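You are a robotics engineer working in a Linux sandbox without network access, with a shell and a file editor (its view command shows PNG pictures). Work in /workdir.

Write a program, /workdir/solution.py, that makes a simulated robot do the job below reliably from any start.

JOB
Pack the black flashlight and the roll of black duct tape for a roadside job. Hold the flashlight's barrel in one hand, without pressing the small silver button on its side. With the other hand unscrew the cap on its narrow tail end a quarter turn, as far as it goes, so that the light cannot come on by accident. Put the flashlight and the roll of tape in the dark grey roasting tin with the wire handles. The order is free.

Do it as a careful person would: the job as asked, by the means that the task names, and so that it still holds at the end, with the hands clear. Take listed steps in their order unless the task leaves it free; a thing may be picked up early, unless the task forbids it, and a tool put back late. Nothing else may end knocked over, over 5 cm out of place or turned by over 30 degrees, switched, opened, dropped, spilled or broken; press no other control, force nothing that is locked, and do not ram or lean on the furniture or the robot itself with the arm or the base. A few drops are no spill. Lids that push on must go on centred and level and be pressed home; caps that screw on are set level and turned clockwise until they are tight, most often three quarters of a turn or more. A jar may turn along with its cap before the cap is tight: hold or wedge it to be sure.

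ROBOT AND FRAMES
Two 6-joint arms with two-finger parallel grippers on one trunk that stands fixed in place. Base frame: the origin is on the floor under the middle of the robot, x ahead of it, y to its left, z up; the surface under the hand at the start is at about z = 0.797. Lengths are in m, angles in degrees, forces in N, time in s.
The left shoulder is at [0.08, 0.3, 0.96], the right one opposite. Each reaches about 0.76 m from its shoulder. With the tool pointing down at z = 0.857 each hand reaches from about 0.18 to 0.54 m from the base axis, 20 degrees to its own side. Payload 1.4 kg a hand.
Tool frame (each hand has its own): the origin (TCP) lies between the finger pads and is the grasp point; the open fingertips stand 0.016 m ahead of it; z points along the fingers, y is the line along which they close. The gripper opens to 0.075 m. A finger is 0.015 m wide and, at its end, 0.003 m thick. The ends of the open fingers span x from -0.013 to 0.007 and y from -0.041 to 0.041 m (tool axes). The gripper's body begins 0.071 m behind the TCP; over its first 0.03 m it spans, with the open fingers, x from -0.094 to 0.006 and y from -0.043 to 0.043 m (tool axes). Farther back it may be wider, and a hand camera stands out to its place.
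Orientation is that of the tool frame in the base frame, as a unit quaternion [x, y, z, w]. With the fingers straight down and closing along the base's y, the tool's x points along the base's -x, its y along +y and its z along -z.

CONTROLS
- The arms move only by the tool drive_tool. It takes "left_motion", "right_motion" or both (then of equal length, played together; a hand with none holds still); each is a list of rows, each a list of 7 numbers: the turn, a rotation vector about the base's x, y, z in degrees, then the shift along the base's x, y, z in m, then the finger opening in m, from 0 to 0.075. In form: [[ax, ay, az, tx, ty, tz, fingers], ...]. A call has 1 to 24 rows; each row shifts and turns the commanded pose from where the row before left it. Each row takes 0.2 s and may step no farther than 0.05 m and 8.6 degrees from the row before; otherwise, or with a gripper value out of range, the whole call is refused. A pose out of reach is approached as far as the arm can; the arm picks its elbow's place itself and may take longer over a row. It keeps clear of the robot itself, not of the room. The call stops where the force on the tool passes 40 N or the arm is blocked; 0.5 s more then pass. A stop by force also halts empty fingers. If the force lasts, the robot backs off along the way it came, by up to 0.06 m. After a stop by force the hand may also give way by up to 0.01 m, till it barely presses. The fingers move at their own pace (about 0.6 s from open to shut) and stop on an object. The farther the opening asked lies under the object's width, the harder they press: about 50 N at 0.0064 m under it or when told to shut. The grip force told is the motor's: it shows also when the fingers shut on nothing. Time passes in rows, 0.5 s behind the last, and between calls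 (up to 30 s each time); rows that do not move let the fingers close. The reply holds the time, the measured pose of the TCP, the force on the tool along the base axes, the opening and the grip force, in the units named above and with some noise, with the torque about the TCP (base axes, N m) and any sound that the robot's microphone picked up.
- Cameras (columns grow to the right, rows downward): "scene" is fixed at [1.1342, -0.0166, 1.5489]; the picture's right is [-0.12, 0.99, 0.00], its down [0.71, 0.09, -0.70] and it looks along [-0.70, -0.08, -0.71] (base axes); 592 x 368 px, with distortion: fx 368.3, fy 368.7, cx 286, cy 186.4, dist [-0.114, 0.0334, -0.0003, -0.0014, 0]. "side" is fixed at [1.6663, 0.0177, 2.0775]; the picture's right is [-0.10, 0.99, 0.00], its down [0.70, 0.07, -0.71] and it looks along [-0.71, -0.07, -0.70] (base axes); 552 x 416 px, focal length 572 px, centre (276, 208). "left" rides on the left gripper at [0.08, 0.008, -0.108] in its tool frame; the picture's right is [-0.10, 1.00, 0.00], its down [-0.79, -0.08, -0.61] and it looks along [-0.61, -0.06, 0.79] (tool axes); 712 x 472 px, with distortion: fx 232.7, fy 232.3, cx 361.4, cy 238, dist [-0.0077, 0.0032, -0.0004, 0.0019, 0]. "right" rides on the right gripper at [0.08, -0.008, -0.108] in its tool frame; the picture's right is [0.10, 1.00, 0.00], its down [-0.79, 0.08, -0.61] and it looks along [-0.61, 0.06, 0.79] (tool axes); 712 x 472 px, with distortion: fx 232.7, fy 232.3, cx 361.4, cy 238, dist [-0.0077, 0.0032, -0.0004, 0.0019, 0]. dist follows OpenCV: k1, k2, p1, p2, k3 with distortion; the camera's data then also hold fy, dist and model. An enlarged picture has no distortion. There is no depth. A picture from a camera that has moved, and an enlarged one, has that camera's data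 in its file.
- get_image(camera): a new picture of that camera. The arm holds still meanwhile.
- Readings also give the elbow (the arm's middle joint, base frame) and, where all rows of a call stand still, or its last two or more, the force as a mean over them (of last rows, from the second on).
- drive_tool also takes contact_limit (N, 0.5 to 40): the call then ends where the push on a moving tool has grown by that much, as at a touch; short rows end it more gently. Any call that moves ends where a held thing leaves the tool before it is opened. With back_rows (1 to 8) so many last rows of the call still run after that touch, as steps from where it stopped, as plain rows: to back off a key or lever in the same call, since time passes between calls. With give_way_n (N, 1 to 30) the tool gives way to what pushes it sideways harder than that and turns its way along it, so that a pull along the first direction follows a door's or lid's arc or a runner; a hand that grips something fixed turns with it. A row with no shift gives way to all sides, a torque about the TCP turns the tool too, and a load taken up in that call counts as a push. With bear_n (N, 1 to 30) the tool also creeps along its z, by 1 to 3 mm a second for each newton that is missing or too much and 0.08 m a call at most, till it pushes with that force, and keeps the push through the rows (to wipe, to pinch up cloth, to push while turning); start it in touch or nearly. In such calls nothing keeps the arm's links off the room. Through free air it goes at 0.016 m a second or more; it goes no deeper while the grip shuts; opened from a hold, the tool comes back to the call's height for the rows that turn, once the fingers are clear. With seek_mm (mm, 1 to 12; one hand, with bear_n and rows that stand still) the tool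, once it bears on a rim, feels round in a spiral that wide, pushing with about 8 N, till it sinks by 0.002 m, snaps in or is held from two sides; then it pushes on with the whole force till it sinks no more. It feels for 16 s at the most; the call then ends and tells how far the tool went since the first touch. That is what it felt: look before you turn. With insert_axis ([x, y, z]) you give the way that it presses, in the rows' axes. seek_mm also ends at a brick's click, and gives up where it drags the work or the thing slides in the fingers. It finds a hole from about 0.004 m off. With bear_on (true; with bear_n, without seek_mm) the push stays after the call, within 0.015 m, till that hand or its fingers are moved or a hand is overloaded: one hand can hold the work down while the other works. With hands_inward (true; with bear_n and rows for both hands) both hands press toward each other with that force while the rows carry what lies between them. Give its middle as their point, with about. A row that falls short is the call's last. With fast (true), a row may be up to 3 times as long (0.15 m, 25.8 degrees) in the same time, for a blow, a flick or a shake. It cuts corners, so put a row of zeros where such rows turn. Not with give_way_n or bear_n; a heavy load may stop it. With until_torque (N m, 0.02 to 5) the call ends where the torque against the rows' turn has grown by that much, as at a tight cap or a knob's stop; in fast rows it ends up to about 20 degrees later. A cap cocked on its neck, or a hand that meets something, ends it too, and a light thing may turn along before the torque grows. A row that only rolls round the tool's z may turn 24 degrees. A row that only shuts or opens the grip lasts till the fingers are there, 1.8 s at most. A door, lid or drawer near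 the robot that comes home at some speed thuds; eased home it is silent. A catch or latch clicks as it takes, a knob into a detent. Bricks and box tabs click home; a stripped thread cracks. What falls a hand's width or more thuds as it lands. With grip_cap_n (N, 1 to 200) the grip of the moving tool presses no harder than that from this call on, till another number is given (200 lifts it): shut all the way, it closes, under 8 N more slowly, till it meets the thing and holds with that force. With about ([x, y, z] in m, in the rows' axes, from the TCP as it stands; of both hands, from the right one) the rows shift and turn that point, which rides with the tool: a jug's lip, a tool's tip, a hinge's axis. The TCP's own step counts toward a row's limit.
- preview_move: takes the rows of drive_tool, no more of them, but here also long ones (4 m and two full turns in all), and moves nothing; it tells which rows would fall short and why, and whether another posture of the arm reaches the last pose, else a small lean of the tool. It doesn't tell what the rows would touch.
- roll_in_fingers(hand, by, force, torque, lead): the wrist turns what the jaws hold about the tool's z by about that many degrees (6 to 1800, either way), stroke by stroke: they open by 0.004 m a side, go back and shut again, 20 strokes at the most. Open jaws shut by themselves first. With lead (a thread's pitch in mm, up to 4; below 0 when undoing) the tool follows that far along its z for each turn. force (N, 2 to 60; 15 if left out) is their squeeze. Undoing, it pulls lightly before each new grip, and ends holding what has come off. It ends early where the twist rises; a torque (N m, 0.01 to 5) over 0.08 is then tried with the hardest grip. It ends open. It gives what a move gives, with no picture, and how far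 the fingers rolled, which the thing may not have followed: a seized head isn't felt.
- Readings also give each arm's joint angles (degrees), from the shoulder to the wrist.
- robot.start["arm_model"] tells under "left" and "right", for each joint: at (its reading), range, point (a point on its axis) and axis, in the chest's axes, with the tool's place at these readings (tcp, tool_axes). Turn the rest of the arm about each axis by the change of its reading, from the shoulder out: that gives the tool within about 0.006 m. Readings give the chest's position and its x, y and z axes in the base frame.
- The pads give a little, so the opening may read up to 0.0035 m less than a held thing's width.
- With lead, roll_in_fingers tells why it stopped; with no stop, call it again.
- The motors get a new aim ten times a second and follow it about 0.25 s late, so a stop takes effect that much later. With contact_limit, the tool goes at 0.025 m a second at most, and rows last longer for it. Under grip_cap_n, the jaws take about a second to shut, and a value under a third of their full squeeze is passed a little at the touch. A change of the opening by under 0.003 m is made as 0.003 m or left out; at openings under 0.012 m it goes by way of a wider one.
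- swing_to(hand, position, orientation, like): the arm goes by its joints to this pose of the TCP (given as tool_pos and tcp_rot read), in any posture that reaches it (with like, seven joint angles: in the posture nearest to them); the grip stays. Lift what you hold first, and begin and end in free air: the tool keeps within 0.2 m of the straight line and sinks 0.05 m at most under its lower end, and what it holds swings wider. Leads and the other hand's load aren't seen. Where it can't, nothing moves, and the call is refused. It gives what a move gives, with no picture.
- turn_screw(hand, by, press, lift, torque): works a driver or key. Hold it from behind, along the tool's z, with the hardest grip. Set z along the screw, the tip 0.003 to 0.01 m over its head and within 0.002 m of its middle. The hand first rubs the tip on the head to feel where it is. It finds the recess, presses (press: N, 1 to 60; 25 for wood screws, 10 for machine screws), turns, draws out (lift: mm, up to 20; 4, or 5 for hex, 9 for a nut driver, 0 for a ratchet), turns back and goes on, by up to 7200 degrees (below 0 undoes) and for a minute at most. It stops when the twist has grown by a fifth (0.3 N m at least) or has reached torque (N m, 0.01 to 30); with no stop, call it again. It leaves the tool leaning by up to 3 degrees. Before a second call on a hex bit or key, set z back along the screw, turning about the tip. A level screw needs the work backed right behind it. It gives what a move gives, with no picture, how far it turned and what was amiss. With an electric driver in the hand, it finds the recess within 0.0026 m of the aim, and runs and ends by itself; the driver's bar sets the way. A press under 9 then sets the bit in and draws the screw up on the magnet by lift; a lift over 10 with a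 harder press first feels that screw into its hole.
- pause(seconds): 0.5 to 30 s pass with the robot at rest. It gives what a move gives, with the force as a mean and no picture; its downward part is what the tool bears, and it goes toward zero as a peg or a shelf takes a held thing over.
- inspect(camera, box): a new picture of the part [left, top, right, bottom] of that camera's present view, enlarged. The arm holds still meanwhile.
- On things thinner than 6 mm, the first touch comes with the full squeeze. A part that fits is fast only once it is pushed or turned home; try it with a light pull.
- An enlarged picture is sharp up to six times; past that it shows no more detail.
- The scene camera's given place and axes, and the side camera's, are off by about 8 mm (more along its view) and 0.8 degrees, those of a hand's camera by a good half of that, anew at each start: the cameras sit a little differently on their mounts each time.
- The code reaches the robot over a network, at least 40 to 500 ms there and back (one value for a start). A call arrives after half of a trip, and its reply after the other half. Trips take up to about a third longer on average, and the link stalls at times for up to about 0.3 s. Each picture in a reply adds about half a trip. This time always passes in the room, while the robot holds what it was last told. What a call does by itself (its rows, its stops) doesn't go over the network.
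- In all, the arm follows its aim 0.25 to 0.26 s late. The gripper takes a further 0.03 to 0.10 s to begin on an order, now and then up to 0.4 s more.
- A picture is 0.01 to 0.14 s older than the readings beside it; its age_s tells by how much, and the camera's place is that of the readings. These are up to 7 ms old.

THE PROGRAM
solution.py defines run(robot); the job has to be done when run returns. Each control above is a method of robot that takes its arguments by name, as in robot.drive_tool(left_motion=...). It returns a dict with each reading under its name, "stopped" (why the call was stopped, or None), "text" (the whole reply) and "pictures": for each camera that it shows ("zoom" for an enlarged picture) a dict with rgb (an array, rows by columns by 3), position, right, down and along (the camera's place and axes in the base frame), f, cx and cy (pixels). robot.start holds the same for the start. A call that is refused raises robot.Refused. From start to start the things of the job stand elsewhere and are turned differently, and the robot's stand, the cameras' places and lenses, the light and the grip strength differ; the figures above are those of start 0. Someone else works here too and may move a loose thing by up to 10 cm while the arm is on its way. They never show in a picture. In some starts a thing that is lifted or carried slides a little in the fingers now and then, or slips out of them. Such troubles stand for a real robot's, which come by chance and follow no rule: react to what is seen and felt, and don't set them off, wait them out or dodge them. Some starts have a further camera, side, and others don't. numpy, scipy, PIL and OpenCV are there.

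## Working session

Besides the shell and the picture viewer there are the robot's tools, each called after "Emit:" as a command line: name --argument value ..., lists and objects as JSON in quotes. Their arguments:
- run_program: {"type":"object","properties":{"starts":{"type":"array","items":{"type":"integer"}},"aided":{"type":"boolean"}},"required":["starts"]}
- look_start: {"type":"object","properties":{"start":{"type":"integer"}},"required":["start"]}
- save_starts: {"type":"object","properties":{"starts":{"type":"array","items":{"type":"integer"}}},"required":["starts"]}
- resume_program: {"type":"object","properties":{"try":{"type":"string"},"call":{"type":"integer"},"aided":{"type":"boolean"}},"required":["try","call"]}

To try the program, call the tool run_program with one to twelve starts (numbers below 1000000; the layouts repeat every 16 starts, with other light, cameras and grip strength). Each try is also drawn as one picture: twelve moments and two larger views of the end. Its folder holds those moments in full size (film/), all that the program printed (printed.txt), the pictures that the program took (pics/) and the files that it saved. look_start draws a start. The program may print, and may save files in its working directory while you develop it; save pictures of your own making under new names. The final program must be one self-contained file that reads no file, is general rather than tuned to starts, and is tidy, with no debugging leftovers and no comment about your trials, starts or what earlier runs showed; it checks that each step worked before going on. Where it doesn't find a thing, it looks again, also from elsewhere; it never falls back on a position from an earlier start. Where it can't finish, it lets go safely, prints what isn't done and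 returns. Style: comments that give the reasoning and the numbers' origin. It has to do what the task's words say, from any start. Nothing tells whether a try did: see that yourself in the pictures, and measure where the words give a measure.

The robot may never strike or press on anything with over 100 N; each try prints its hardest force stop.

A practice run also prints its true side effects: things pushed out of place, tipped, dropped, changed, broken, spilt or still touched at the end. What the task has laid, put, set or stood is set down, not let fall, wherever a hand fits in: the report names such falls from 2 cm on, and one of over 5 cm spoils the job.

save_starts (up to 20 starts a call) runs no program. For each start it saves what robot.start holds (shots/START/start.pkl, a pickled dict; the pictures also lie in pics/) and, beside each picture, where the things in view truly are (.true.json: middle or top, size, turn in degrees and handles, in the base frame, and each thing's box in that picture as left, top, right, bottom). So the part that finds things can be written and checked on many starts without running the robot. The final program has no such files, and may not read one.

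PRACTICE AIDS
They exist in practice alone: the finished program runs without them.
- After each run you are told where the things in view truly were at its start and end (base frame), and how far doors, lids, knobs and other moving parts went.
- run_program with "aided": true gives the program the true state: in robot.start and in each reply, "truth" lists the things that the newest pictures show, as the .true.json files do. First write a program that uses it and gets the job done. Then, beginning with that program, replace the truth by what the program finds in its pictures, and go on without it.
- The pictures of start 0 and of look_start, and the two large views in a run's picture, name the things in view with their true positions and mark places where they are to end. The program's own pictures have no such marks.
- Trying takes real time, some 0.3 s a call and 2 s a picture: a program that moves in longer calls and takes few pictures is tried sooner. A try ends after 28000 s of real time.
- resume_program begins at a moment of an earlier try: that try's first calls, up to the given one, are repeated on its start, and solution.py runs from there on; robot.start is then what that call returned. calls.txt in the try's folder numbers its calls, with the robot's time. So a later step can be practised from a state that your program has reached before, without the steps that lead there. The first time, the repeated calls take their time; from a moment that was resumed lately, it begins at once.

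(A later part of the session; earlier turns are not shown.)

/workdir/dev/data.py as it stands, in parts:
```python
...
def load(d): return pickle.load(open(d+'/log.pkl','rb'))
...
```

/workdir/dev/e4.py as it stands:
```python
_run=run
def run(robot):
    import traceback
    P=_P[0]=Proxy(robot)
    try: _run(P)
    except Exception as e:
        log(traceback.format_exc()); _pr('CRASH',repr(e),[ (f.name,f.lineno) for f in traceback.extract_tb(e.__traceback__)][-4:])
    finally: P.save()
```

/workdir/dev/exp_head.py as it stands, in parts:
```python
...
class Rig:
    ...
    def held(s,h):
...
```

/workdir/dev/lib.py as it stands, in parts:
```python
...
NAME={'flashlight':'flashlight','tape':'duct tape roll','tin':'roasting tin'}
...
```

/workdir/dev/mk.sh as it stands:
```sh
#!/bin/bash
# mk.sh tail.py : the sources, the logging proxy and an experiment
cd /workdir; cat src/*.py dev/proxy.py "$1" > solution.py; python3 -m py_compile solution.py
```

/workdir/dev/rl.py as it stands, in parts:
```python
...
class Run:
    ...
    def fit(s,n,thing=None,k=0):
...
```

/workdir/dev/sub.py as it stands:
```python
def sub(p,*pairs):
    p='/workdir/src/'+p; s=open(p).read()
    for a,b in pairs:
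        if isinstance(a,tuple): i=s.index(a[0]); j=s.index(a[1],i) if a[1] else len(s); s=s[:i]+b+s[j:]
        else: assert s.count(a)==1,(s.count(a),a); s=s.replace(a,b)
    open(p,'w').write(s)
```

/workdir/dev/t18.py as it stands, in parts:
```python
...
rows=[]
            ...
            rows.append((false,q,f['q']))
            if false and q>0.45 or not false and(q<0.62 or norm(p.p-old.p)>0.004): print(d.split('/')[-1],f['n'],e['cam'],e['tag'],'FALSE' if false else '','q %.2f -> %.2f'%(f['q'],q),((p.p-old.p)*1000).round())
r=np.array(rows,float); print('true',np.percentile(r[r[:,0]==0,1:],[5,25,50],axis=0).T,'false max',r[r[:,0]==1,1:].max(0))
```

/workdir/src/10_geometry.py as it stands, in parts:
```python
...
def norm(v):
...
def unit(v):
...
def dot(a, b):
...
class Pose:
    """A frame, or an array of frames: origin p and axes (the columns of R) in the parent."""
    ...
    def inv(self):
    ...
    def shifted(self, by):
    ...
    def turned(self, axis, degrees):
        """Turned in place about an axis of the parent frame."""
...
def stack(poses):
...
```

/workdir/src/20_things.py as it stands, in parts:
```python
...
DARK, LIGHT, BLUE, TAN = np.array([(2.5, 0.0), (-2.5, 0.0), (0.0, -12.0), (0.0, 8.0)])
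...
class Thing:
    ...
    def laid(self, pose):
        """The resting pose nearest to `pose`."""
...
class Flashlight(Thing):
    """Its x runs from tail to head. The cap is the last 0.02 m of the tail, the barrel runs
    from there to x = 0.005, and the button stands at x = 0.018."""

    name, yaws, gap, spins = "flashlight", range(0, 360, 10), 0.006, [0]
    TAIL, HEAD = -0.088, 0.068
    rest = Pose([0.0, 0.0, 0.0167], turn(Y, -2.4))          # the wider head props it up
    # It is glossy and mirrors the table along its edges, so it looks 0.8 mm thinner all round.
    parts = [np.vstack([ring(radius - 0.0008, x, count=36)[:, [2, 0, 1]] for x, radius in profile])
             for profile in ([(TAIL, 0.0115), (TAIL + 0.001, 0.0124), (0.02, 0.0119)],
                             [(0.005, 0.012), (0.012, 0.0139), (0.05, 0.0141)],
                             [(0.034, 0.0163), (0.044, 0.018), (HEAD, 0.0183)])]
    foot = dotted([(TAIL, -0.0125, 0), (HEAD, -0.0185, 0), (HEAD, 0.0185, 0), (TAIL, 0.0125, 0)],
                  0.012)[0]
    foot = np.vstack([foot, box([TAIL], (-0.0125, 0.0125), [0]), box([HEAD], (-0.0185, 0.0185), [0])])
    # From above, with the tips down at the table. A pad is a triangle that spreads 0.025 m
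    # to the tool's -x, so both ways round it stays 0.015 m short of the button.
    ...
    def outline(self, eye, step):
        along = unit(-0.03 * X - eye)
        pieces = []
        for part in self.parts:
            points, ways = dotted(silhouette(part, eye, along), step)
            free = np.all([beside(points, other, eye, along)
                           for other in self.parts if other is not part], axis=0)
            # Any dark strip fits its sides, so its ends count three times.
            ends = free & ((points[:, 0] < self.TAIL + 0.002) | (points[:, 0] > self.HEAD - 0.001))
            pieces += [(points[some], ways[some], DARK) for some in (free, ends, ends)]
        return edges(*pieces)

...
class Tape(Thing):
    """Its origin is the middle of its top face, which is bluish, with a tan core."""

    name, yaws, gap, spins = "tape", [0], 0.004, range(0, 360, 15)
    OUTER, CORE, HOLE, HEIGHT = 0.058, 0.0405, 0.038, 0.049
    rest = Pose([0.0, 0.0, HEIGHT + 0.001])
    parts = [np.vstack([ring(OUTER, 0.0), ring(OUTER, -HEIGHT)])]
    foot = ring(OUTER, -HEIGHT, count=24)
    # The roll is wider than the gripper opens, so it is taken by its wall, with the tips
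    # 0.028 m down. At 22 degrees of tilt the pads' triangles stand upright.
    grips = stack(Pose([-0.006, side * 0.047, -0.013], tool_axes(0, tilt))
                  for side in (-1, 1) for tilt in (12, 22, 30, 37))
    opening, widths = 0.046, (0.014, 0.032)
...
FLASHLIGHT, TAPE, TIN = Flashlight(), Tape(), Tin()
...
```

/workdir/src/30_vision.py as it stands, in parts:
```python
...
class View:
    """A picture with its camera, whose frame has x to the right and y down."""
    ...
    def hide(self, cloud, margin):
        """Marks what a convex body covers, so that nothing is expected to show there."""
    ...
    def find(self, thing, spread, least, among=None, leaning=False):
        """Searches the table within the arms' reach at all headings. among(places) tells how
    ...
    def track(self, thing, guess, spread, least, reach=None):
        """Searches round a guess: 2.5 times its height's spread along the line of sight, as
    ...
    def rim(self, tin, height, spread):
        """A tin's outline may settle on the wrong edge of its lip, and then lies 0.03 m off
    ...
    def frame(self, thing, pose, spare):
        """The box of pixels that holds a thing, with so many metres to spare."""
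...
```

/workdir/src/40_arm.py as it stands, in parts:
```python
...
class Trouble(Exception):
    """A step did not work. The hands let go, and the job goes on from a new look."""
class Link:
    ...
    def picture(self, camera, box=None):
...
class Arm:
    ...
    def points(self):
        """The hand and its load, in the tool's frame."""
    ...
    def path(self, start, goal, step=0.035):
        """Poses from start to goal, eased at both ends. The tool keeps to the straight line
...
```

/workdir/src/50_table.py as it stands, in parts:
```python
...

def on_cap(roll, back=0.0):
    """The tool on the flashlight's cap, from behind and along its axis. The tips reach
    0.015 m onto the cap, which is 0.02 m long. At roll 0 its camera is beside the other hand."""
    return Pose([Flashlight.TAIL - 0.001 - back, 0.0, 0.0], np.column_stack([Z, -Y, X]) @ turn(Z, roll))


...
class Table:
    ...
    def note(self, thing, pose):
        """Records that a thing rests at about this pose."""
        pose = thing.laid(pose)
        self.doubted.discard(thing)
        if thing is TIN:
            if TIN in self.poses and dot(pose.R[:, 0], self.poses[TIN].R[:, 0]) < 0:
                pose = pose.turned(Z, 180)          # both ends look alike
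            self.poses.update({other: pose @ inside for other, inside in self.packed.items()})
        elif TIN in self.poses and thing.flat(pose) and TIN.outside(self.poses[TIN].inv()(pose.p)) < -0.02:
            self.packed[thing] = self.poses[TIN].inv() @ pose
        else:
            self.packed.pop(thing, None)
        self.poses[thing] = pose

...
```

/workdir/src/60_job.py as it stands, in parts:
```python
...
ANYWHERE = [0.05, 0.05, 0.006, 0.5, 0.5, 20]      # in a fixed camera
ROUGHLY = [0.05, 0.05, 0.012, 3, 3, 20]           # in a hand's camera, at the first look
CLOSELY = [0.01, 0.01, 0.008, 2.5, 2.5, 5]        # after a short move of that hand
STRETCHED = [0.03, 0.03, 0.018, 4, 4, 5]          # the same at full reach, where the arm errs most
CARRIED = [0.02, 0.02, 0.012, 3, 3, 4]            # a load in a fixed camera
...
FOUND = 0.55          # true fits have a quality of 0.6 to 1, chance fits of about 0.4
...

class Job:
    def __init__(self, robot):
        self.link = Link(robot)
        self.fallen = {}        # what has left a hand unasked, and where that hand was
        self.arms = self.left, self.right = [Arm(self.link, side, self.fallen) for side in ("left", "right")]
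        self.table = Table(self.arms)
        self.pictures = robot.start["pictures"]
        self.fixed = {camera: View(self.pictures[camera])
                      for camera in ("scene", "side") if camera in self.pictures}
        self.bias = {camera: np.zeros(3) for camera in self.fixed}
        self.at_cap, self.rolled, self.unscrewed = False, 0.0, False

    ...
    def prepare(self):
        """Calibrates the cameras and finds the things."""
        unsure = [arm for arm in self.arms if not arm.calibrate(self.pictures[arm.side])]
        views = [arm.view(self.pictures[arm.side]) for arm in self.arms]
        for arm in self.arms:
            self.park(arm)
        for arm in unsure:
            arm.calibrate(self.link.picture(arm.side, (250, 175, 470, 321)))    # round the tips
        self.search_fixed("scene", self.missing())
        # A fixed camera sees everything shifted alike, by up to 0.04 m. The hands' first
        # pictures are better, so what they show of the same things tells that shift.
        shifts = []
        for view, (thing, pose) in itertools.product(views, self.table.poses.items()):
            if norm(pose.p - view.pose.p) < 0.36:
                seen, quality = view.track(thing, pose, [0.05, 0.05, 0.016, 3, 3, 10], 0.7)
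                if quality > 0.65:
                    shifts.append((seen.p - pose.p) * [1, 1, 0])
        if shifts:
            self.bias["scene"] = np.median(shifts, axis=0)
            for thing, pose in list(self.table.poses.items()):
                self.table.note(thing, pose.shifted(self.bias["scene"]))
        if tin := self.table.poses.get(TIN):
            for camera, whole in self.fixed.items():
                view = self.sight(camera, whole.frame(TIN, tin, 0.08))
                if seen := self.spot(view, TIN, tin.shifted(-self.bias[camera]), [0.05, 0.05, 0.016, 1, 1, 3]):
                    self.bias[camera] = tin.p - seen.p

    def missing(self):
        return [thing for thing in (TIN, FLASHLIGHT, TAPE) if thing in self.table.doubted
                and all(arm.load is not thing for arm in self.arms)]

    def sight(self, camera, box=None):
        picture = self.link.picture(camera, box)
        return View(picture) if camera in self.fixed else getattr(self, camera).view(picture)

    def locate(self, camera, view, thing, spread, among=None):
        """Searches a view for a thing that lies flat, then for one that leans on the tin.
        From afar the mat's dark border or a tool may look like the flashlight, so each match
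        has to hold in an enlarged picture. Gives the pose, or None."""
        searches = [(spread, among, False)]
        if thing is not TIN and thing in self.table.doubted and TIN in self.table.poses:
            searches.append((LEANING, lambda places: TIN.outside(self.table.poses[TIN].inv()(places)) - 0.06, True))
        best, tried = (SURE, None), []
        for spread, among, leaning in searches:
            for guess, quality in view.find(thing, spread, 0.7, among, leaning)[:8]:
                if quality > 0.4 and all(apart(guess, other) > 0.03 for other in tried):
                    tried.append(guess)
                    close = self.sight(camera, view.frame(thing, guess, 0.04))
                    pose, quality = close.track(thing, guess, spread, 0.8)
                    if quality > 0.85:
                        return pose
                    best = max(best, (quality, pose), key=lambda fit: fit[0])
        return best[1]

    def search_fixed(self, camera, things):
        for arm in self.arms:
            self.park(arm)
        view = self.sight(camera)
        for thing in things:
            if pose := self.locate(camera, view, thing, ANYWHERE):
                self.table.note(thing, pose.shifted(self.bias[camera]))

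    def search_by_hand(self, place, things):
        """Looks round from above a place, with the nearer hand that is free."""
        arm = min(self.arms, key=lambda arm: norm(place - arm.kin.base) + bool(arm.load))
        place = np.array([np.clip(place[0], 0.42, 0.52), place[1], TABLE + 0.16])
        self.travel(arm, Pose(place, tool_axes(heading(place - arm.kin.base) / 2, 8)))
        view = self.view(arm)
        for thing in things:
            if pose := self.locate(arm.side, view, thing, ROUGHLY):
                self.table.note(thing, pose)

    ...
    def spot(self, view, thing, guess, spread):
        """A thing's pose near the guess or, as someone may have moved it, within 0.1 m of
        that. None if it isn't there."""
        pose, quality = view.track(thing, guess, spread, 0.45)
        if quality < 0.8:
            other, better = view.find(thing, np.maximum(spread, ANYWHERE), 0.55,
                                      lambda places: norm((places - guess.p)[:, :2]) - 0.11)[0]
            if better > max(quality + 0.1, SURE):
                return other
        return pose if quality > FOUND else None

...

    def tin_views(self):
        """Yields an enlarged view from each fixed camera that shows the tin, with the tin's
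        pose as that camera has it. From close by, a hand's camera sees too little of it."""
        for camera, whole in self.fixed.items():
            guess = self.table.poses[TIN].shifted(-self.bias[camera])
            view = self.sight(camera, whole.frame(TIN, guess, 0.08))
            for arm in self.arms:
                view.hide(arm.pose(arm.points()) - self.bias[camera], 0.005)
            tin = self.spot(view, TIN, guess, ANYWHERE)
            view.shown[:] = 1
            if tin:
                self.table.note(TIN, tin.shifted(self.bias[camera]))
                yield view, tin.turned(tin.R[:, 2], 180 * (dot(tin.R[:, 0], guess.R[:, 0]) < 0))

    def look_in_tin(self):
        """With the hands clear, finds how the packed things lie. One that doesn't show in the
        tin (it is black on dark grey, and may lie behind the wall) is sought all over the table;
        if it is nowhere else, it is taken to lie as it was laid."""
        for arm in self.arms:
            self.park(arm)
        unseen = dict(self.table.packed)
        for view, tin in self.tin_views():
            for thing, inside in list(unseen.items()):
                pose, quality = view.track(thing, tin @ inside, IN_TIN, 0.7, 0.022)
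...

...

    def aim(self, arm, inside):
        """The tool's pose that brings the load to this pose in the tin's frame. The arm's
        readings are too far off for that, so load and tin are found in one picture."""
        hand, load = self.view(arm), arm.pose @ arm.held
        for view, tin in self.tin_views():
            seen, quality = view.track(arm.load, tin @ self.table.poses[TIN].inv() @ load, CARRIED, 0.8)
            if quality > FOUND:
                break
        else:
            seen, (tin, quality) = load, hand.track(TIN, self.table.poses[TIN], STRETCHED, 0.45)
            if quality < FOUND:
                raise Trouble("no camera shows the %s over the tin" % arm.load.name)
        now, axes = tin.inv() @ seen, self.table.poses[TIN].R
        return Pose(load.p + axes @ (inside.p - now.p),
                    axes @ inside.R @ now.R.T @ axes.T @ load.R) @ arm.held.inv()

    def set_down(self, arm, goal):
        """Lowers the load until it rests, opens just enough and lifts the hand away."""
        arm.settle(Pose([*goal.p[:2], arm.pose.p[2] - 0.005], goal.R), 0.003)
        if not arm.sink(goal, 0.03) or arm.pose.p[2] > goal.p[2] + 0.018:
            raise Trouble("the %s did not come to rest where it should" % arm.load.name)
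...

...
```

```bash
cd /workdir; cat > dev/t26.py <<'E'
from rl import *
S=pickle.load(open('/workdir/dev/tins2.pkl','rb')); G={}
for s in S: G.setdefault((s['run'],s['cam']),(s['rim'][0],np.r_[s['truth']['roasting tin']['centre'][:2],0.847],s['campose'][0]))
for d in sorted(glob.glob('/workdir/runs/018*')+glob.glob('/workdir/runs/017_start[38]')):
    name=d.split('/')[-1]; R=Run(name); done=set()
    for f in R.D['fits']:
        e=R.pics.get(f['n'])
        if e and e['cam'] in('scene','side') and e['box'] is not None and f['thing']!='tin' and f['how']=='track' and f['q']>0.62 and (f['n'],f['thing']) not in done and not(d.endswith('14') and f['n']>150):
            done.add((f['n'],f['thing']))
            th={'flashlight':FLASHLIGHT,'tape':TAPE}[f['thing']]; t=e['truth'][NAME[th.name]]; c=np.array(t['centre'])+(0.0245*Z if th is TAPE else 0)
            g,gt,cam=G[name,e['cam']]; v=View(e['pic'],Pose(*f['cam'])); p=Pose(*f['pose'])
            if norm(p.p-c)>0.06: continue
            for _ in range(2): p,q=v.fit(th,p,p,np.r_[0.05,0.05,0.05,np.radians([1,1,5])],0.7)
            off=norm(g-cam)-norm(gt-cam)
            print(name[4:],f['n'],e['cam'],e['tag'][:8],th.name[:4],'q%.2f'%q,'depth err %.1f%%'%(100*(norm(p.p-cam)-norm(c-cam)-off)/norm(c-cam)),'dist %.2f'%norm(c-cam),'cos %.2f'%dot(unit(c-cam),p.R[:,0]))
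E
cd dev; python3 t26.py | sort -k4,5 | awk '{print}' | grep flas; python3 t26.py | grep tape | awk '{printf "%s ", $(NF-4)}'
```

```text
start8 7 scene  flas q0.95 depth err -2.2% dist 0.93 cos -0.35
start1 7 scene  flas q0.97 depth err -3.4% dist 0.98 cos -0.62
start3 8 scene  flas q0.98 depth err -1.8% dist 0.80 cos 0.04
start5 7 scene  flas q0.98 depth err -3.1% dist 0.97 cos -0.68
start9 7 scene  flas q0.98 depth err -4.1% dist 0.99 cos -0.57
start14 7 scene  flas q0.99 depth err -2.0% dist 1.05 cos -0.64
start1 109 scene lay_in_t flas q0.78 depth err -1.1% dist 0.93 cos -0.55
start1 113 scene lay_in_t flas q0.75 depth err -2.4% dist 0.96 cos -0.56
start5 116 scene lay_in_t flas q0.74 depth err -2.4% dist 0.89 cos -0.51
start5 122 side lay_in_t flas q0.72 depth err -1.6% dist 1.71 cos 0.09
start9 120 scene lay_in_t flas q0.76 depth err -1.9% dist 0.93 cos -0.22
start3 33 scene survey flas q0.97 depth err -1.8% dist 0.77 cos -0.06
-1.6% -1.6% -1.6% -1.6% -1.3% -1.5% -1.3% -1.2% -0.7% 0.7% 0.8% -0.5% -0.4% -0.7% -1.1% -0.7% 0.8% -0.8% -2.2% -1.5% -1.4% -0.7% -1.6% 
```

```bash
cd /workdir; python3 - <<'E'
import sys; sys.path.insert(0,'/workdir/dev')
from sub import sub
sub('20_things.py',('TAIL, HEAD = -0.088, 0.068','TAIL, HEAD = -0.089, 0.069'),('so it looks 0.8 mm thinner all round','so it looks 0.5 mm thinner all round'),('radius - 0.0008','radius - 0.0005'))
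sub('50_table.py',('Flashlight.TAIL - 0.001 - back','Flashlight.TAIL - back'))
E
cd dev; python3 t26.py | grep flas | awk '{printf "%s %s, ", $(NF-7), $(NF-4)}'; echo; python3 t18.py 018_start1 018_start5 | tail -12
```

```text
q0.96 -0.4%, q0.98 -0.4%, q0.96 -0.6%, q0.98 -1.5%, q0.76 0.6%, q0.74 -0.7%, q0.99 -0.1%, q0.98 -1.2%, q0.75 -0.8%, q0.73 -0.3%, q0.98 -2.0%, q0.77 -0.5%, 
018_start14 78 left lay_in_tin  q 0.99 -> 0.91 [ 3. -0.  4.]
018_start5 7 scene   q 0.99 -> 0.98 [-7.  3. -7.]
018_start5 41 right pick  q 0.97 -> 0.98 [ 1.  3. -3.]
018_start5 49 right pick  q 1.00 -> 0.99 [ 2.  2. -3.]
018_start5 59 right twist  q 1.00 -> 1.00 [ 5. -0. -4.]
018_start5 97 left pick  q 0.87 -> 0.86 [-0. -5. -3.]
018_start5 116 scene lay_in_tin  q 0.67 -> 0.76 [-5.  0. -5.]
018_start5 122 side lay_in_tin  q 0.73 -> 0.73 [-10.  -9. -13.]
018_start5 136 scene look_in_tin  q 0.58 -> 0.54 [-1.  0. -0.]
018_start5 246 side look_in_tin  q 0.54 -> 0.57 [ 17. -16.   1.]
true [[0.5469 0.833  0.9373]
 [0.5779 0.8675 0.9473]] false max [0.499  0.5343]
```

```bash
cd /workdir; python3 - <<'E'
import sys; sys.path.insert(0,'/workdir/dev')
from sub import sub
sub('20_things.py',('so it looks 0.5 mm thinner all round','so it looks 0.8 mm thinner all round'),('radius - 0.0005','radius - 0.0008'))
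E
cd dev; python3 t26.py | grep flas | awk '{printf "%s %s, ", $(NF-7), $(NF-4)}'; echo; sed -i 's/>0.004): print/>0.0025): print/' t18.py; python3 t18.py 018_start1 018_start5 | tail -22
```

```text
q0.83 -0.6%, q0.75 -0.5%, q0.95 -0.8%, q0.98 -3.1%, q0.74 -0.2%, q0.75 -1.4%, q0.97 -1.6%, q0.98 -2.7%, q0.71 -0.9%, q0.74 -1.4%, q0.98 -3.6%, q0.72 -0.6%, 
018_start1 7 scene   q 0.96 -> 0.95 [-5.  1. -5.]
018_start1 87 right pick  q 0.88 -> 0.79 [ 3.  3. -1.]
018_start1 109 scene lay_in_tin  q 0.75 -> 0.75 [-2. -0. -2.]
018_start1 113 scene lay_in_tin  q 0.76 -> 0.77 [-4. -1. -3.]
018_start1 129 scene look_in_tin  q 0.53 -> 0.50 [-1.  2.  1.]
018_start1 210 scene look_in_tin  q 0.60 -> 0.55 [-1. -4. -1.]
018_start14 7 scene   q 0.99 -> 1.00 [-2.  4. -5.]
018_start14 42 right pick  q 0.95 -> 0.98 [ 2. -2. -1.]
018_start14 73 left lay_in_tin  q 0.84 -> 0.86 [-1. -2.  1.]
018_start14 74 scene lay_in_tin  q 0.49 -> 0.48 [-1.  1. -0.]
018_start14 75 side lay_in_tin FALSE q 0.53 -> 0.51 [1. 0. 1.]
018_start14 94 scene look_in_tin  q 0.58 -> 0.57 [ 1. -1.  0.]
018_start5 7 scene   q 0.99 -> 0.98 [-4.  2. -4.]
018_start5 59 right twist  q 1.00 -> 0.99 [ 3. -2. -2.]
018_start5 94 left pick  q 0.93 -> 0.96 [0. 3. 0.]
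018_start5 97 left pick  q 0.87 -> 0.85 [-0. -3. -1.]
018_start5 116 scene lay_in_tin  q 0.67 -> 0.70 [-5.  0. -5.]
018_start5 136 scene look_in_tin  q 0.58 -> 0.54 [-2. -0. -0.]
018_start5 246 side look_in_tin  q 0.54 -> 0.57 [-1.  0. -0.]
true [[0.5575 0.8532 0.9386]
 [0.5779 0.8675 0.9473]] false max [0.5068 0.5343]
```

```bash
cd /workdir; python3 - <<'E'
import sys; sys.path.insert(0,'/workdir/dev')
from sub import sub
sub('20_things.py',('TAIL, HEAD = -0.089, 0.069','TAIL, HEAD = -0.088, 0.068'),
('''            pieces += [(points[some], ways[some], DARK) for some in (free, ends, ends)]
''','''            size = 1.02 if norm(eye) > 0.6 else 1.0        # as enlarged pictures show it from afar
            pieces += [(size * points[some], ways[some], DARK) for some in (free, ends, ends)]
'''))
sub('50_table.py',('Flashlight.TAIL - back','Flashlight.TAIL - 0.001 - back'))
sub('60_job.py',
('''ROUGHLY = [''','''GAUGED = [0.05, 0.05, 0.002, 0.7, 0.7, 20]        # the tin, once its height there is known
UNGAUGED = [0.05, 0.05, 0.016, 0.7, 0.7, 20]      # before that
ROUGHLY = ['''),
('''        self.bias = {camera: np.zeros(3) for camera in self.fixed}
''','''        self.gauged = set()
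'''),
(('''        if shifts:
''','''    def missing('''),'''        if shifts:
            shift = np.median(shifts, axis=0)
            self.fixed["scene"].pose = self.fixed["scene"].pose.shifted(shift)
            for thing, pose in list(self.table.poses.items()):
                self.table.note(thing, pose.shifted(shift))
        if TIN in self.table.poses:
            list(self.tin_views())

'''),
('''                if quality > 0.65:
                    shifts''','''                if thing is TIN and quality > FOUND:
                    seen, quality = view.rim(seen, seen.p[2], STRETCHED)
                if quality > FOUND + 0.1 * (thing is not TIN):
                    shifts'''),
('''        return View(picture) if camera in self.fixed else getattr(self, camera).view(picture)
''','''        if camera in self.fixed:
            return View(picture, self.fixed[camera].pose)
        return getattr(self, camera).view(picture)
'''),
('''                    if quality > 0.85:
                        return pose
''','''                    if thing is TIN and quality > 0.4:
                        pose, quality = close.rim(pose, TIN.laid(pose).p[2], np.maximum(spread, UNGAUGED))
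                    if quality > (FOUND if thing is TIN else 0.85):
                        return pose
'''),
('''self.table.note(thing, pose.shifted(self.bias[camera]))''','''self.table.note(thing, pose)'''),
('''            other, better = view.find(thing, np.maximum(spread, ANYWHERE), 0.55,
                                      lambda places: norm((places - guess.p)[:, :2]) - 0.11)[0]
''','''            other, better = view.find(thing, np.maximum(spread, ANYWHERE), 0.55, moved_from(guess))[0]
'''),
(('''    def tin_views(''','''    def look_in_tin('''),'''    def tin_views(self):
        """Yields an enlarged view from each fixed camera that shows the tin, with the tin's
        pose in it. The first such view gauges a camera: it is moved to where it sees the tin
        in its known place, and from then on the tin's height in its pictures is certain."""
        for camera, whole in self.fixed.items():
            known = self.table.poses[TIN]
            view = self.sight(camera, whole.frame(TIN, known, 0.08))
            for arm in self.arms:
                view.hide(arm.pose(arm.points()), 0.005)
            spread = GAUGED if camera in self.gauged else UNGAUGED
            guesses = [known] + [pose for pose, _ in view.find(TIN, ANYWHERE, 0.55, moved_from(known))[:1] if pose]
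            tin, quality = max((view.rim(guess, known.p[2], spread) for guess in guesses), key=lambda fit: fit[1])
            view.shown[:] = 1
            if quality > FOUND - 0.05:
                if camera not in self.gauged:
                    self.gauged.add(camera)
                    whole.pose = view.pose = view.pose.shifted(known.p - tin.p)
                    tin = Pose(known.p, tin.R)
                self.table.note(TIN, tin)
                yield view, alike(tin, known)

'''),
(('''    def aim(self''','''    def set_down('''),'''    def aim(self, arm, inside):
        """The tool's pose that brings the load to this pose in the tin's frame. The arm's
        readings are too far off for that, so load and tin are found in the same picture. Each
        camera that shows both is good to about 5 mm, and their middle value is taken."""
        hand, load, found = self.view(arm), arm.pose @ arm.held, []
        for view, tin in self.tin_views():
            seen, quality = view.track(arm.load, tin @ self.table.poses[TIN].inv() @ load, CARRIED, 0.8)
            found += [tin.inv() @ seen] if quality > FOUND else []
        tin, quality = hand.track(TIN, self.table.poses[TIN], STRETCHED, 0.45)
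        if quality > FOUND:
            tin, quality = hand.rim(tin, tin.p[2], STRETCHED)
            found += [tin.inv() @ load] if quality > (FOUND if found else 0.4) else []
        if not found:
            raise Trouble("no camera shows the %s over the tin" % arm.load.name)
        found, axes = stack(found), self.table.poses[TIN].R
        now = Pose(np.median(found.p, axis=0), Rotation.from_matrix(found.R).mean().as_matrix())
        return Pose(load.p + axes @ (inside.p - now.p),
                    axes @ inside.R @ now.R.T @ axes.T @ load.R) @ arm.held.inv()

'''),
('''class Job:''','''def moved_from(pose):
    """How far places lie outside the 0.1 m by which someone may have moved a thing."""
    return lambda places: norm((places - pose.p)[:, :2]) - 0.11


class Job:'''),
('''        """A thing's pose near the guess or, as someone may have moved it, within 0.1 m of
        that. None if it isn't there."""''','''        """A thing's pose at the guess, or where it has been moved to. None if it isn't there."""'''))
sub('50_table.py',('''            if TIN in self.poses and dot(pose.R[:, 0], self.poses[TIN].R[:, 0]) < 0:
                pose = pose.turned(Z, 180)          # both ends look alike
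''','''            pose = alike(pose, self.poses.get(TIN, pose))
'''),('''def on_cap(''','''def alike(tin, before):
    """Both ends of the tin look the same. This is its pose that heads the same way as before."""
    return tin.turned(tin.R[:, 2], 180 * (dot(tin.R[:, 0], before.R[:, 0]) < 0))


def on_cap('''))
E
grep -n "bias" src/*.py; dev/mk.sh dev/e4.py; cat dev/e4.py | head -5
```

```text
_run=run
def run(robot):
    import traceback
    P=_P[0]=Proxy(robot)
    try: _run(P)
```

Emit:
run_program --starts '[14,2,4,6]' --aided true

```text
start 14: the program ran to its end; ended at 238 s after 168 calls; force stops 0; side effects: none; picture: runs/020_start14/film.png
truly, at the start (base frame, m): flashlight middle [0.522, 0.188, 0.814], turned 45.0 degrees; lockout tail cap middle [0.466, 0.244, 0.81], turned to 0.0 degrees (shut 0.0, open 90.0); roasting tin middle [0.518, -0.033, 0.822], turned 176.0 degrees; duct tape roll middle [0.755, 0.165, 0.824], turned 71.0 degrees; flashlight button middle [0.535, 0.175, 0.831], slid to -0.0 (shut 0.0, open 0.002); near left captive bolt middle [0.792, -0.277, 0.847], slid to -0.0 (shut 0.0, open 0.01); steel parts dish middle [0.79, 0.41, 0.818], turned -90.0 degrees; rail bolt middle [0.82, -0.397, 0.853], turned -90.0 degrees; port gasket middle [0.831, -0.338, 0.869], turned -90.0 degrees
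truly, at the end (base frame, m): flashlight middle [0.458, -0.04, 0.818], turned 27.0 degrees; lockout tail cap middle [0.421, 0.032, 0.814], turned to 90.0 degrees (shut 0.0, open 90.0); roasting tin middle [0.518, -0.033, 0.822], turned 176.0 degrees; duct tape roll middle [0.562, -0.043, 0.825], turned 52.0 degrees
truly, parts that move: lockout tail cap turns from 0 (shut) to 90 (open) degrees: 0 at the start, 0 to 90 on the way, 90 at the end; flashlight button slides from 0 (shut) to 2 (open) mm: -0 at the start, -0 to -0 on the way, -0 at the end; near left captive bolt slides from 0 (shut) to 10 (open) mm: -0 at the start, -0 to -0 on the way, -0 at the end; pliers handle turns from 0 (shut) to 22 (open) degrees: -0 at the start, -0 to -0 on the way, -0 at the end
The cap is at its stop, and the flashlight and the tape are in the tin.

start 2: the program ran to its end; ended at 446 s after 296 calls; force stops 0; side effects: none; picture: runs/020_start2/film.png
truly, at the start (base frame, m): flashlight middle [0.522, 0.188, 0.814], turned 45.0 degrees; lockout tail cap middle [0.466, 0.244, 0.81], turned to 0.0 degrees (shut 0.0, open 90.0); roasting tin middle [0.561, -0.284, 0.822], turned -69.0 degrees; duct tape roll middle [0.738, 0.189, 0.824], turned 126.0 degrees; flashlight button middle [0.535, 0.175, 0.831], slid to -0.0 (shut 0.0, open 0.002); near left captive bolt middle [0.792, -0.277, 0.847], slid to -0.0 (shut 0.0, open 0.01); near second captive bolt middle [0.784, -0.418, 0.842], slid to -0.0 (shut 0.0, open 0.01); steel parts dish middle [0.79, 0.41, 0.818], turned -90.0 degrees; rail bolt middle [0.82, -0.397, 0.853], turned -90.0 degrees; port gasket middle [0.831, -0.338, 0.869], turned -90.0 degrees
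truly, at the end (base frame, m): flashlight middle [0.538, -0.236, 0.818], turned -28.0 degrees; lockout tail cap middle [0.577, -0.167, 0.814], turned to 89.9 degrees (shut 0.0, open 90.0); roasting tin middle [0.561, -0.284, 0.822], turned -69.0 degrees; duct tape roll middle [0.592, -0.333, 0.825], turned 16.0 degrees; flashlight button middle [0.522, -0.247, 0.833], slid to -0.0 (shut 0.0, open 0.002)
truly, parts that move: lockout tail cap turns from 0 (shut) to 90 (open) degrees: 0 at the start, 0 to 90 on the way, 89.9 at the end; flashlight button slides from 0 (shut) to 2 (open) mm: -0 at the start, -0 to -0 on the way, -0 at the end; near left captive bolt slides from 0 (shut) to 10 (open) mm: -0 at the start, -0 to -0 on the way, -0 at the end; near second captive bolt slides from 0 (shut) to 10 (open) mm: -0 at the start, -0 to -0 on the way, -0 at the end; pliers handle turns from 0 (shut) to 22 (open) degrees: -0 at the start, -0 to -0 on the way, -0 at the end; swivel drive turns from -10 (shut) to 115 (open) degrees: 0 at the start, 0 to 0 on the way, 0 at the end; far left captive bolt slides from 0 (shut) to 10 (open) mm: -0 at the start, -0 to -0 on the way, -0 at the end; swivel block turns from -40 (shut) to 40 (open) degrees: -0 at the start, -0 to -0 on the way, -0 at the end
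Setback (put the flashlight in the tin): the flashlight slipped out of the fingers.
Setback (put the flashlight in the tin): the flashlight slipped out of the fingers.
The cap is at its stop, and the flashlight and the tape are in the tin.

start 4: the program ran to its end; ended at 375 s after 242 calls; force stops 0; side effects: none; picture: runs/020_start4/film.png
truly, at the start (base frame, m): flashlight middle [0.472, 0.138, 0.814], turned 45.0 degrees; lockout tail cap middle [0.416, 0.194, 0.81], turned to 0.0 degrees (shut 0.0, open 90.0); roasting tin middle [0.469, -0.286, 0.822], turned 108.0 degrees; duct tape roll middle [0.678, 0.104, 0.824], turned 98.0 degrees; flashlight button middle [0.485, 0.125, 0.831], slid to -0.0 (shut 0.0, open 0.002); near left captive bolt middle [0.742, -0.327, 0.847], slid to -0.0 (shut 0.0, open 0.01); steel parts dish middle [0.74, 0.36, 0.818], turned -90.0 degrees; near second captive bolt middle [0.734, -0.468, 0.842], slid to -0.0 (shut 0.0, open 0.01); port gasket middle [0.781, -0.388, 0.869], turned -90.0 degrees; rail bolt middle [0.77, -0.447, 0.853], turned -90.0 degrees; trim clip tool middle [0.786, -0.052, 0.813], turned -90.0 degrees; universal joint middle [0.805, -0.272, 0.807], turned 57.0 degrees; swivel drive middle [0.814, -0.286, 0.807], turned to 0.0 degrees (shut -10.0, open 115.0); pliers handle middle [0.811, -0.216, 0.805], turned to -0.0 degrees (shut 0.0, open 22.0); sponge middle [0.71, 0.58, 0.813]; hose pliers middle [0.822, -0.198, 0.805], turned -90.0 degrees
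truly, at the end (base frame, m): flashlight middle [0.461, -0.232, 0.818], turned 68.0 degrees; lockout tail cap middle [0.386, -0.202, 0.814], turned to 90.0 degrees (shut 0.0, open 90.0); roasting tin middle [0.469, -0.286, 0.822], turned 108.0 degrees; duct tape roll middle [0.483, -0.332, 0.825], turned -72.0 degrees; flashlight button middle [0.476, -0.238, 0.835], slid to -0.0 (shut 0.0, open 0.002); sponge middle [0.71, 0.58, 0.813]; near second captive bolt middle [0.734, -0.468, 0.842], slid to -0.0 (shut 0.0, open 0.01); near third captive bolt middle [0.75, -0.57, 0.842], slid to -0.0 (shut 0.0, open 0.01)
truly, parts that move: lockout tail cap turns from 0 (shut) to 90 (open) degrees: 0 at the start, 0 to 90 on the way, 90 at the end; flashlight button slides from 0 (shut) to 2 (open) mm: -0 at the start, -0 to -0 on the way, -0 at the end; near left captive bolt slides from 0 (shut) to 10 (open) mm: -0 at the start, -0 to -0 on the way, -0 at the end; near second captive bolt slides from 0 (shut) to 10 (open) mm: -0 at the start, -0 to -0 on the way, -0 at the end; swivel drive turns from -10 (shut) to 115 (open) degrees: 0 at the start, 0 to 0 on the way, 0 at the end; pliers handle turns from 0 (shut) to 22 (open) degrees: -0 at the start, -0 to -0 on the way, -0 at the end; near third captive bolt slides from 0 (shut) to 10 (open) mm: -0 at the start, -0 to -0 on the way, -0 at the end
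The cap is at its stop, and the flashlight and the tape are in the tin.

start 6: the program ran to its end; ended at 338 s after 244 calls; force stops 0; side effects: none; picture: runs/020_start6/film.png
truly, at the start (base frame, m): flashlight middle [0.472, 0.138, 0.814], turned 45.0 degrees; lockout tail cap middle [0.416, 0.194, 0.81], turned to 0.0 degrees (shut 0.0, open 90.0); roasting tin middle [0.466, -0.233, 0.822], turned 162.0 degrees; duct tape roll middle [0.681, 0.158, 0.824], turned 169.0 degrees; flashlight button middle [0.485, 0.125, 0.831], slid to -0.0 (shut 0.0, open 0.002); near left captive bolt middle [0.742, -0.327, 0.847], slid to -0.0 (shut 0.0, open 0.01); steel parts dish middle [0.74, 0.36, 0.818], turned -90.0 degrees; port gasket middle [0.781, -0.388, 0.869], turned -90.0 degrees; rail bolt middle [0.77, -0.447, 0.853], turned -90.0 degrees; trim clip tool middle [0.786, -0.052, 0.813], turned -90.0 degrees; universal joint middle [0.805, -0.272, 0.807], turned 57.0 degrees; swivel drive middle [0.814, -0.286, 0.807], turned to 0.0 degrees (shut -10.0, open 115.0); sponge middle [0.71, 0.58, 0.813]; pliers handle middle [0.811, -0.216, 0.805], turned to -0.0 degrees (shut 0.0, open 22.0); hose pliers middle [0.822, -0.198, 0.805], turned -90.0 degrees; port gasket middle [0.834, -0.338, 0.869], turned -90.0 degrees
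truly, at the end (base frame, m): flashlight middle [0.415, -0.225, 0.818], turned 22.0 degrees; lockout tail cap middle [0.386, -0.15, 0.814], turned to 90.0 degrees (shut 0.0, open 90.0); roasting tin middle [0.466, -0.233, 0.822], turned 162.0 degrees; duct tape roll middle [0.522, -0.243, 0.825], turned -166.0 degrees; sponge middle [0.71, 0.58, 0.813]; near second captive bolt middle [0.734, -0.468, 0.842], slid to -0.0 (shut 0.0, open 0.01); near third captive bolt middle [0.75, -0.57, 0.842], slid to -0.0 (shut 0.0, open 0.01)
truly, parts that move: lockout tail cap turns from 0 (shut) to 90 (open) degrees: 0 at the start, 0 to 90 on the way, 90 at the end; flashlight button slides from 0 (shut) to 2 (open) mm: -0 at the start, -0 to -0 on the way, -0 at the end; near left captive bolt slides from 0 (shut) to 10 (open) mm: -0 at the start, -0 to -0 on the way, -0 at the end; swivel drive turns from -10 (shut) to 115 (open) degrees: 0 at the start, 0 to 0 on the way, 0 at the end; pliers handle turns from 0 (shut) to 22 (open) degrees: -0 at the start, -0 to -0 on the way, -0 at the end; near third captive bolt slides from 0 (shut) to 10 (open) mm: -0 at the start, -0 to -0 on the way, -0 at the end; near second captive bolt slides from 0 (shut) to 10 (open) mm: -0 at the start, -0 to -0 on the way, -0 at the end; far left captive bolt slides from 0 (shut) to 10 (open) mm: -0 at the start, -0 to -0 on the way, -0 at the end
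The cap is at its stop, and the flashlight and the tape are in the tin.
```

```bash
cd /workdir; cp -r src bak/src_020; for s in 14 2 4 6; do echo "start $s"; grep -E "AIM|!!" runs/020_start$s/log.txt | cut -c1-110; done; grep -E "^==|^--|left the tool" runs/020_start2/log.txt | cut -c1-150 | head -40
```

```text
start 14
  AIM flashlight error [ 1.  0. -2.] move [-14. -13. -72.] turn [-0. -1.  0.] inside [ 66.   6. -31.]
  AIM flashlight error [ 4. -4. -1.] move [ -3.  -1. -64.] turn [-1. -0.  1.] inside [ 66.   6. -31.]
  AIM tape error [ -5.   3. -13.] move [-20. -11. -88.] turn [-2. -2. -1.] inside [-44.   4.   2.]
  AIM tape error [ -5.   1. -13.] move [ -1.  -1. -57.] turn [-0.  0.  0.] inside [-44.   4.   2.]
start 2
  AIM flashlight error [-1. -1. -1.] move [  4.  -1. -83.] turn [-1. -1. -1.] inside [ 54.   6. -31.]
  AIM flashlight error [-1. -1. -1.] move [  2.  -0. -56.] turn [-0. -1. -1.] inside [ 54.   6. -31.]
  AIM tape error [-1.  3. -2.] move [  8.  -2. -92.] turn [-2. -0.  1.] inside [-60. -12.   2.]
  AIM tape error [-2.  2. -4.] move [  1.   3. -59.] turn [ 0. -0.  0.] inside [-60. -12.   2.]
start 4
  AIM flashlight error [4. 0. 1.] move [  2.   7. -79.] turn [ 1. -2. -2.] inside [ 54.  -6. -31.]
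  AIM flashlight error [3. 2. 2.] move [ -0.   5. -58.] turn [-1.  2. -0.] inside [ 54.  -6. -31.]
  AIM tape error [-4. -2. -2.] move [ -4. -11. -88.] turn [ 1. -4. -0.] inside [-48.   0.   2.]
  AIM tape error [-2. -1. -2.] move [  1.   1. -58.] turn [ 0. -1. -0.] inside [-48.   0.   2.]
start 6
  AIM flashlight error [ 2. -2. -1.] move [  9.   5. -83.] turn [ 2. -1.  2.] inside [ 54.   6. -31.]
  AIM flashlight error [ 2. -3.  0.] move [  1.  -1. -59.] turn [-0. -0.  0.] inside [ 54.   6. -31.]
  AIM tape error [-7. -4. -9.] move [ -2.  -1. -98.] turn [-1. -3.  1.] inside [-60. -12.   2.]
  AIM tape error [-6. -4. -9.] move [  1.   0. -59.] turn [ 0. -0.  0.] inside [-60. -12.   2.]
== survey  #10
== unscrew #10
-- route flashlight 0.99 left pick direct None
== pick left flashlight  #10
-- route flashlight 1.00 left held direct ('held', array([-24.1,  -0.5,  -0.2]), array([ 0., -3., -0.]))
== twist #56
== twist #63
== survey  #71
== pack flashlight #71
-- route flashlight 0.64 left held relay ('held', array([-23.4,  -0.7,  -3. ]), array([ 0., -9.,  0.]))
== lay left  #71
-- route flashlight 0.94 right pick direct None
== pick right flashlight  #90
  #108 167s R 5x d[ 0  0 36] r[0 0 0] -> [460.8   1.6 858.2] q [ 38  61  39  76  80 -63] F [4 3 1] w 0.0 38  ['stopped in row 5 (right hand): the held
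== recover #108
== survey  #108
== pack flashlight #114
-- route flashlight 0.94 right pick direct None
== pick right flashlight  #114
-- route flashlight 0.66 right held relay ('held', array([-12.1,  -0.5,  16.2]), array([ -24.,    2., -178.]))
== lay right  #139
  #140 223s R 1x d[ 0  0 20] r[0 0 0] -> [464.5   8.1 885.6] q [ 39  59  37  76  81 -61] F [1 1 1] w 0.0 39  ['stopped in row 1 (right hand): the held
== recover #140
== survey  #140
== pack flashlight #146
-- route flashlight 0.94 right pick direct None
== pick right flashlight  #146
-- route flashlight 0.95 right held direct ('held', array([-12.4,   0. ,   3.1]), array([ -22.,    0., -178.]))
== lay_in_tin right #166
== look_in_tin #191
== survey  #193
== pack tape #193
-- route tape -1.47 left pick relay None
== haul #193
-- route tape 0.64 left pick relay None
== pick left tape  #216
-- route tape 0.64 left held relay ('held', array([-36. ,  31.2, -17.9]), array([ -12.,   -5., -118.]))
== lay left  #234
-- route tape 0.93 right pick direct None
== pick right tape  #253
```

View /workdir/runs/020_start2/film.png

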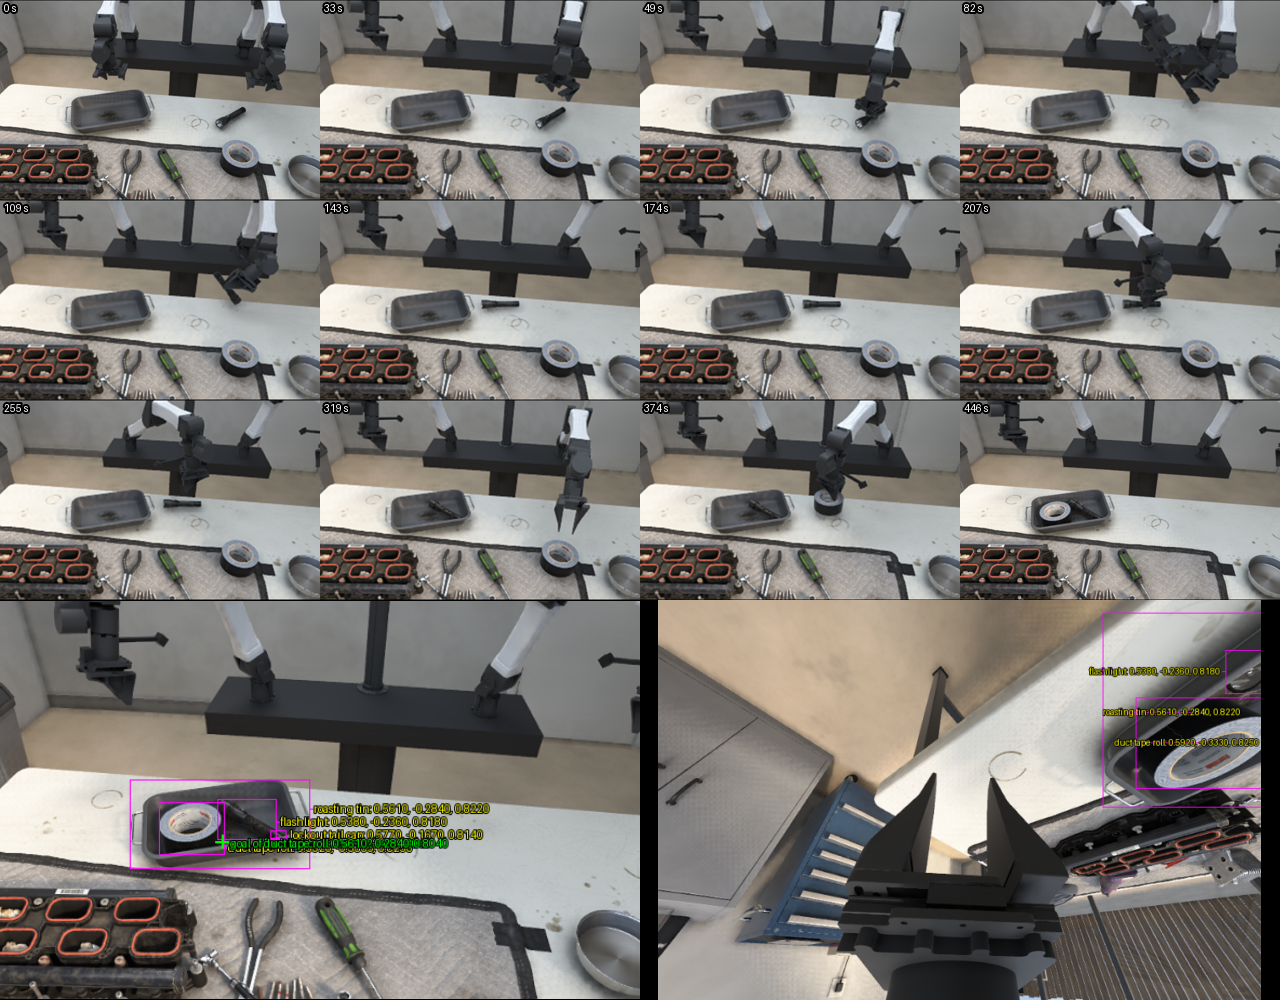

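```bash
cd /workdir; python3 - <<'E'
import sys; sys.path.insert(0,'/workdir/dev')
from sub import sub
sub('20_things.py',('OUTER, CORE, HOLE, HEIGHT = 0.058, 0.0405, 0.038, 0.049','OUTER, CORE, HOLE, HEIGHT = 0.0585, 0.0408, 0.038, 0.049'))
E
cd dev; python3 t26.py | grep tape | awk '{printf "%s %s, ", $(NF-7), $(NF-4)}'; cd ..; dev/mk.sh dev/e4.py
```

```text
q0.95 -0.9%, q0.95 -0.9%, q0.95 -0.9%, q0.94 -0.9%, q0.97 -0.5%, q0.87 -0.7%, q0.86 -0.6%, q0.90 -0.4%, q0.89 -0.0%, q0.73 1.4%, q0.72 1.1%, q0.89 0.2%, q0.89 0.3%, q0.76 0.1%, q0.74 -0.3%, q0.87 0.0%, q0.61 1.1%, q0.92 -0.1%, q0.87 -1.5%, q0.97 -0.7%, q0.96 -0.7%, q0.63 -0.0%, q0.92 -0.8%, 
```

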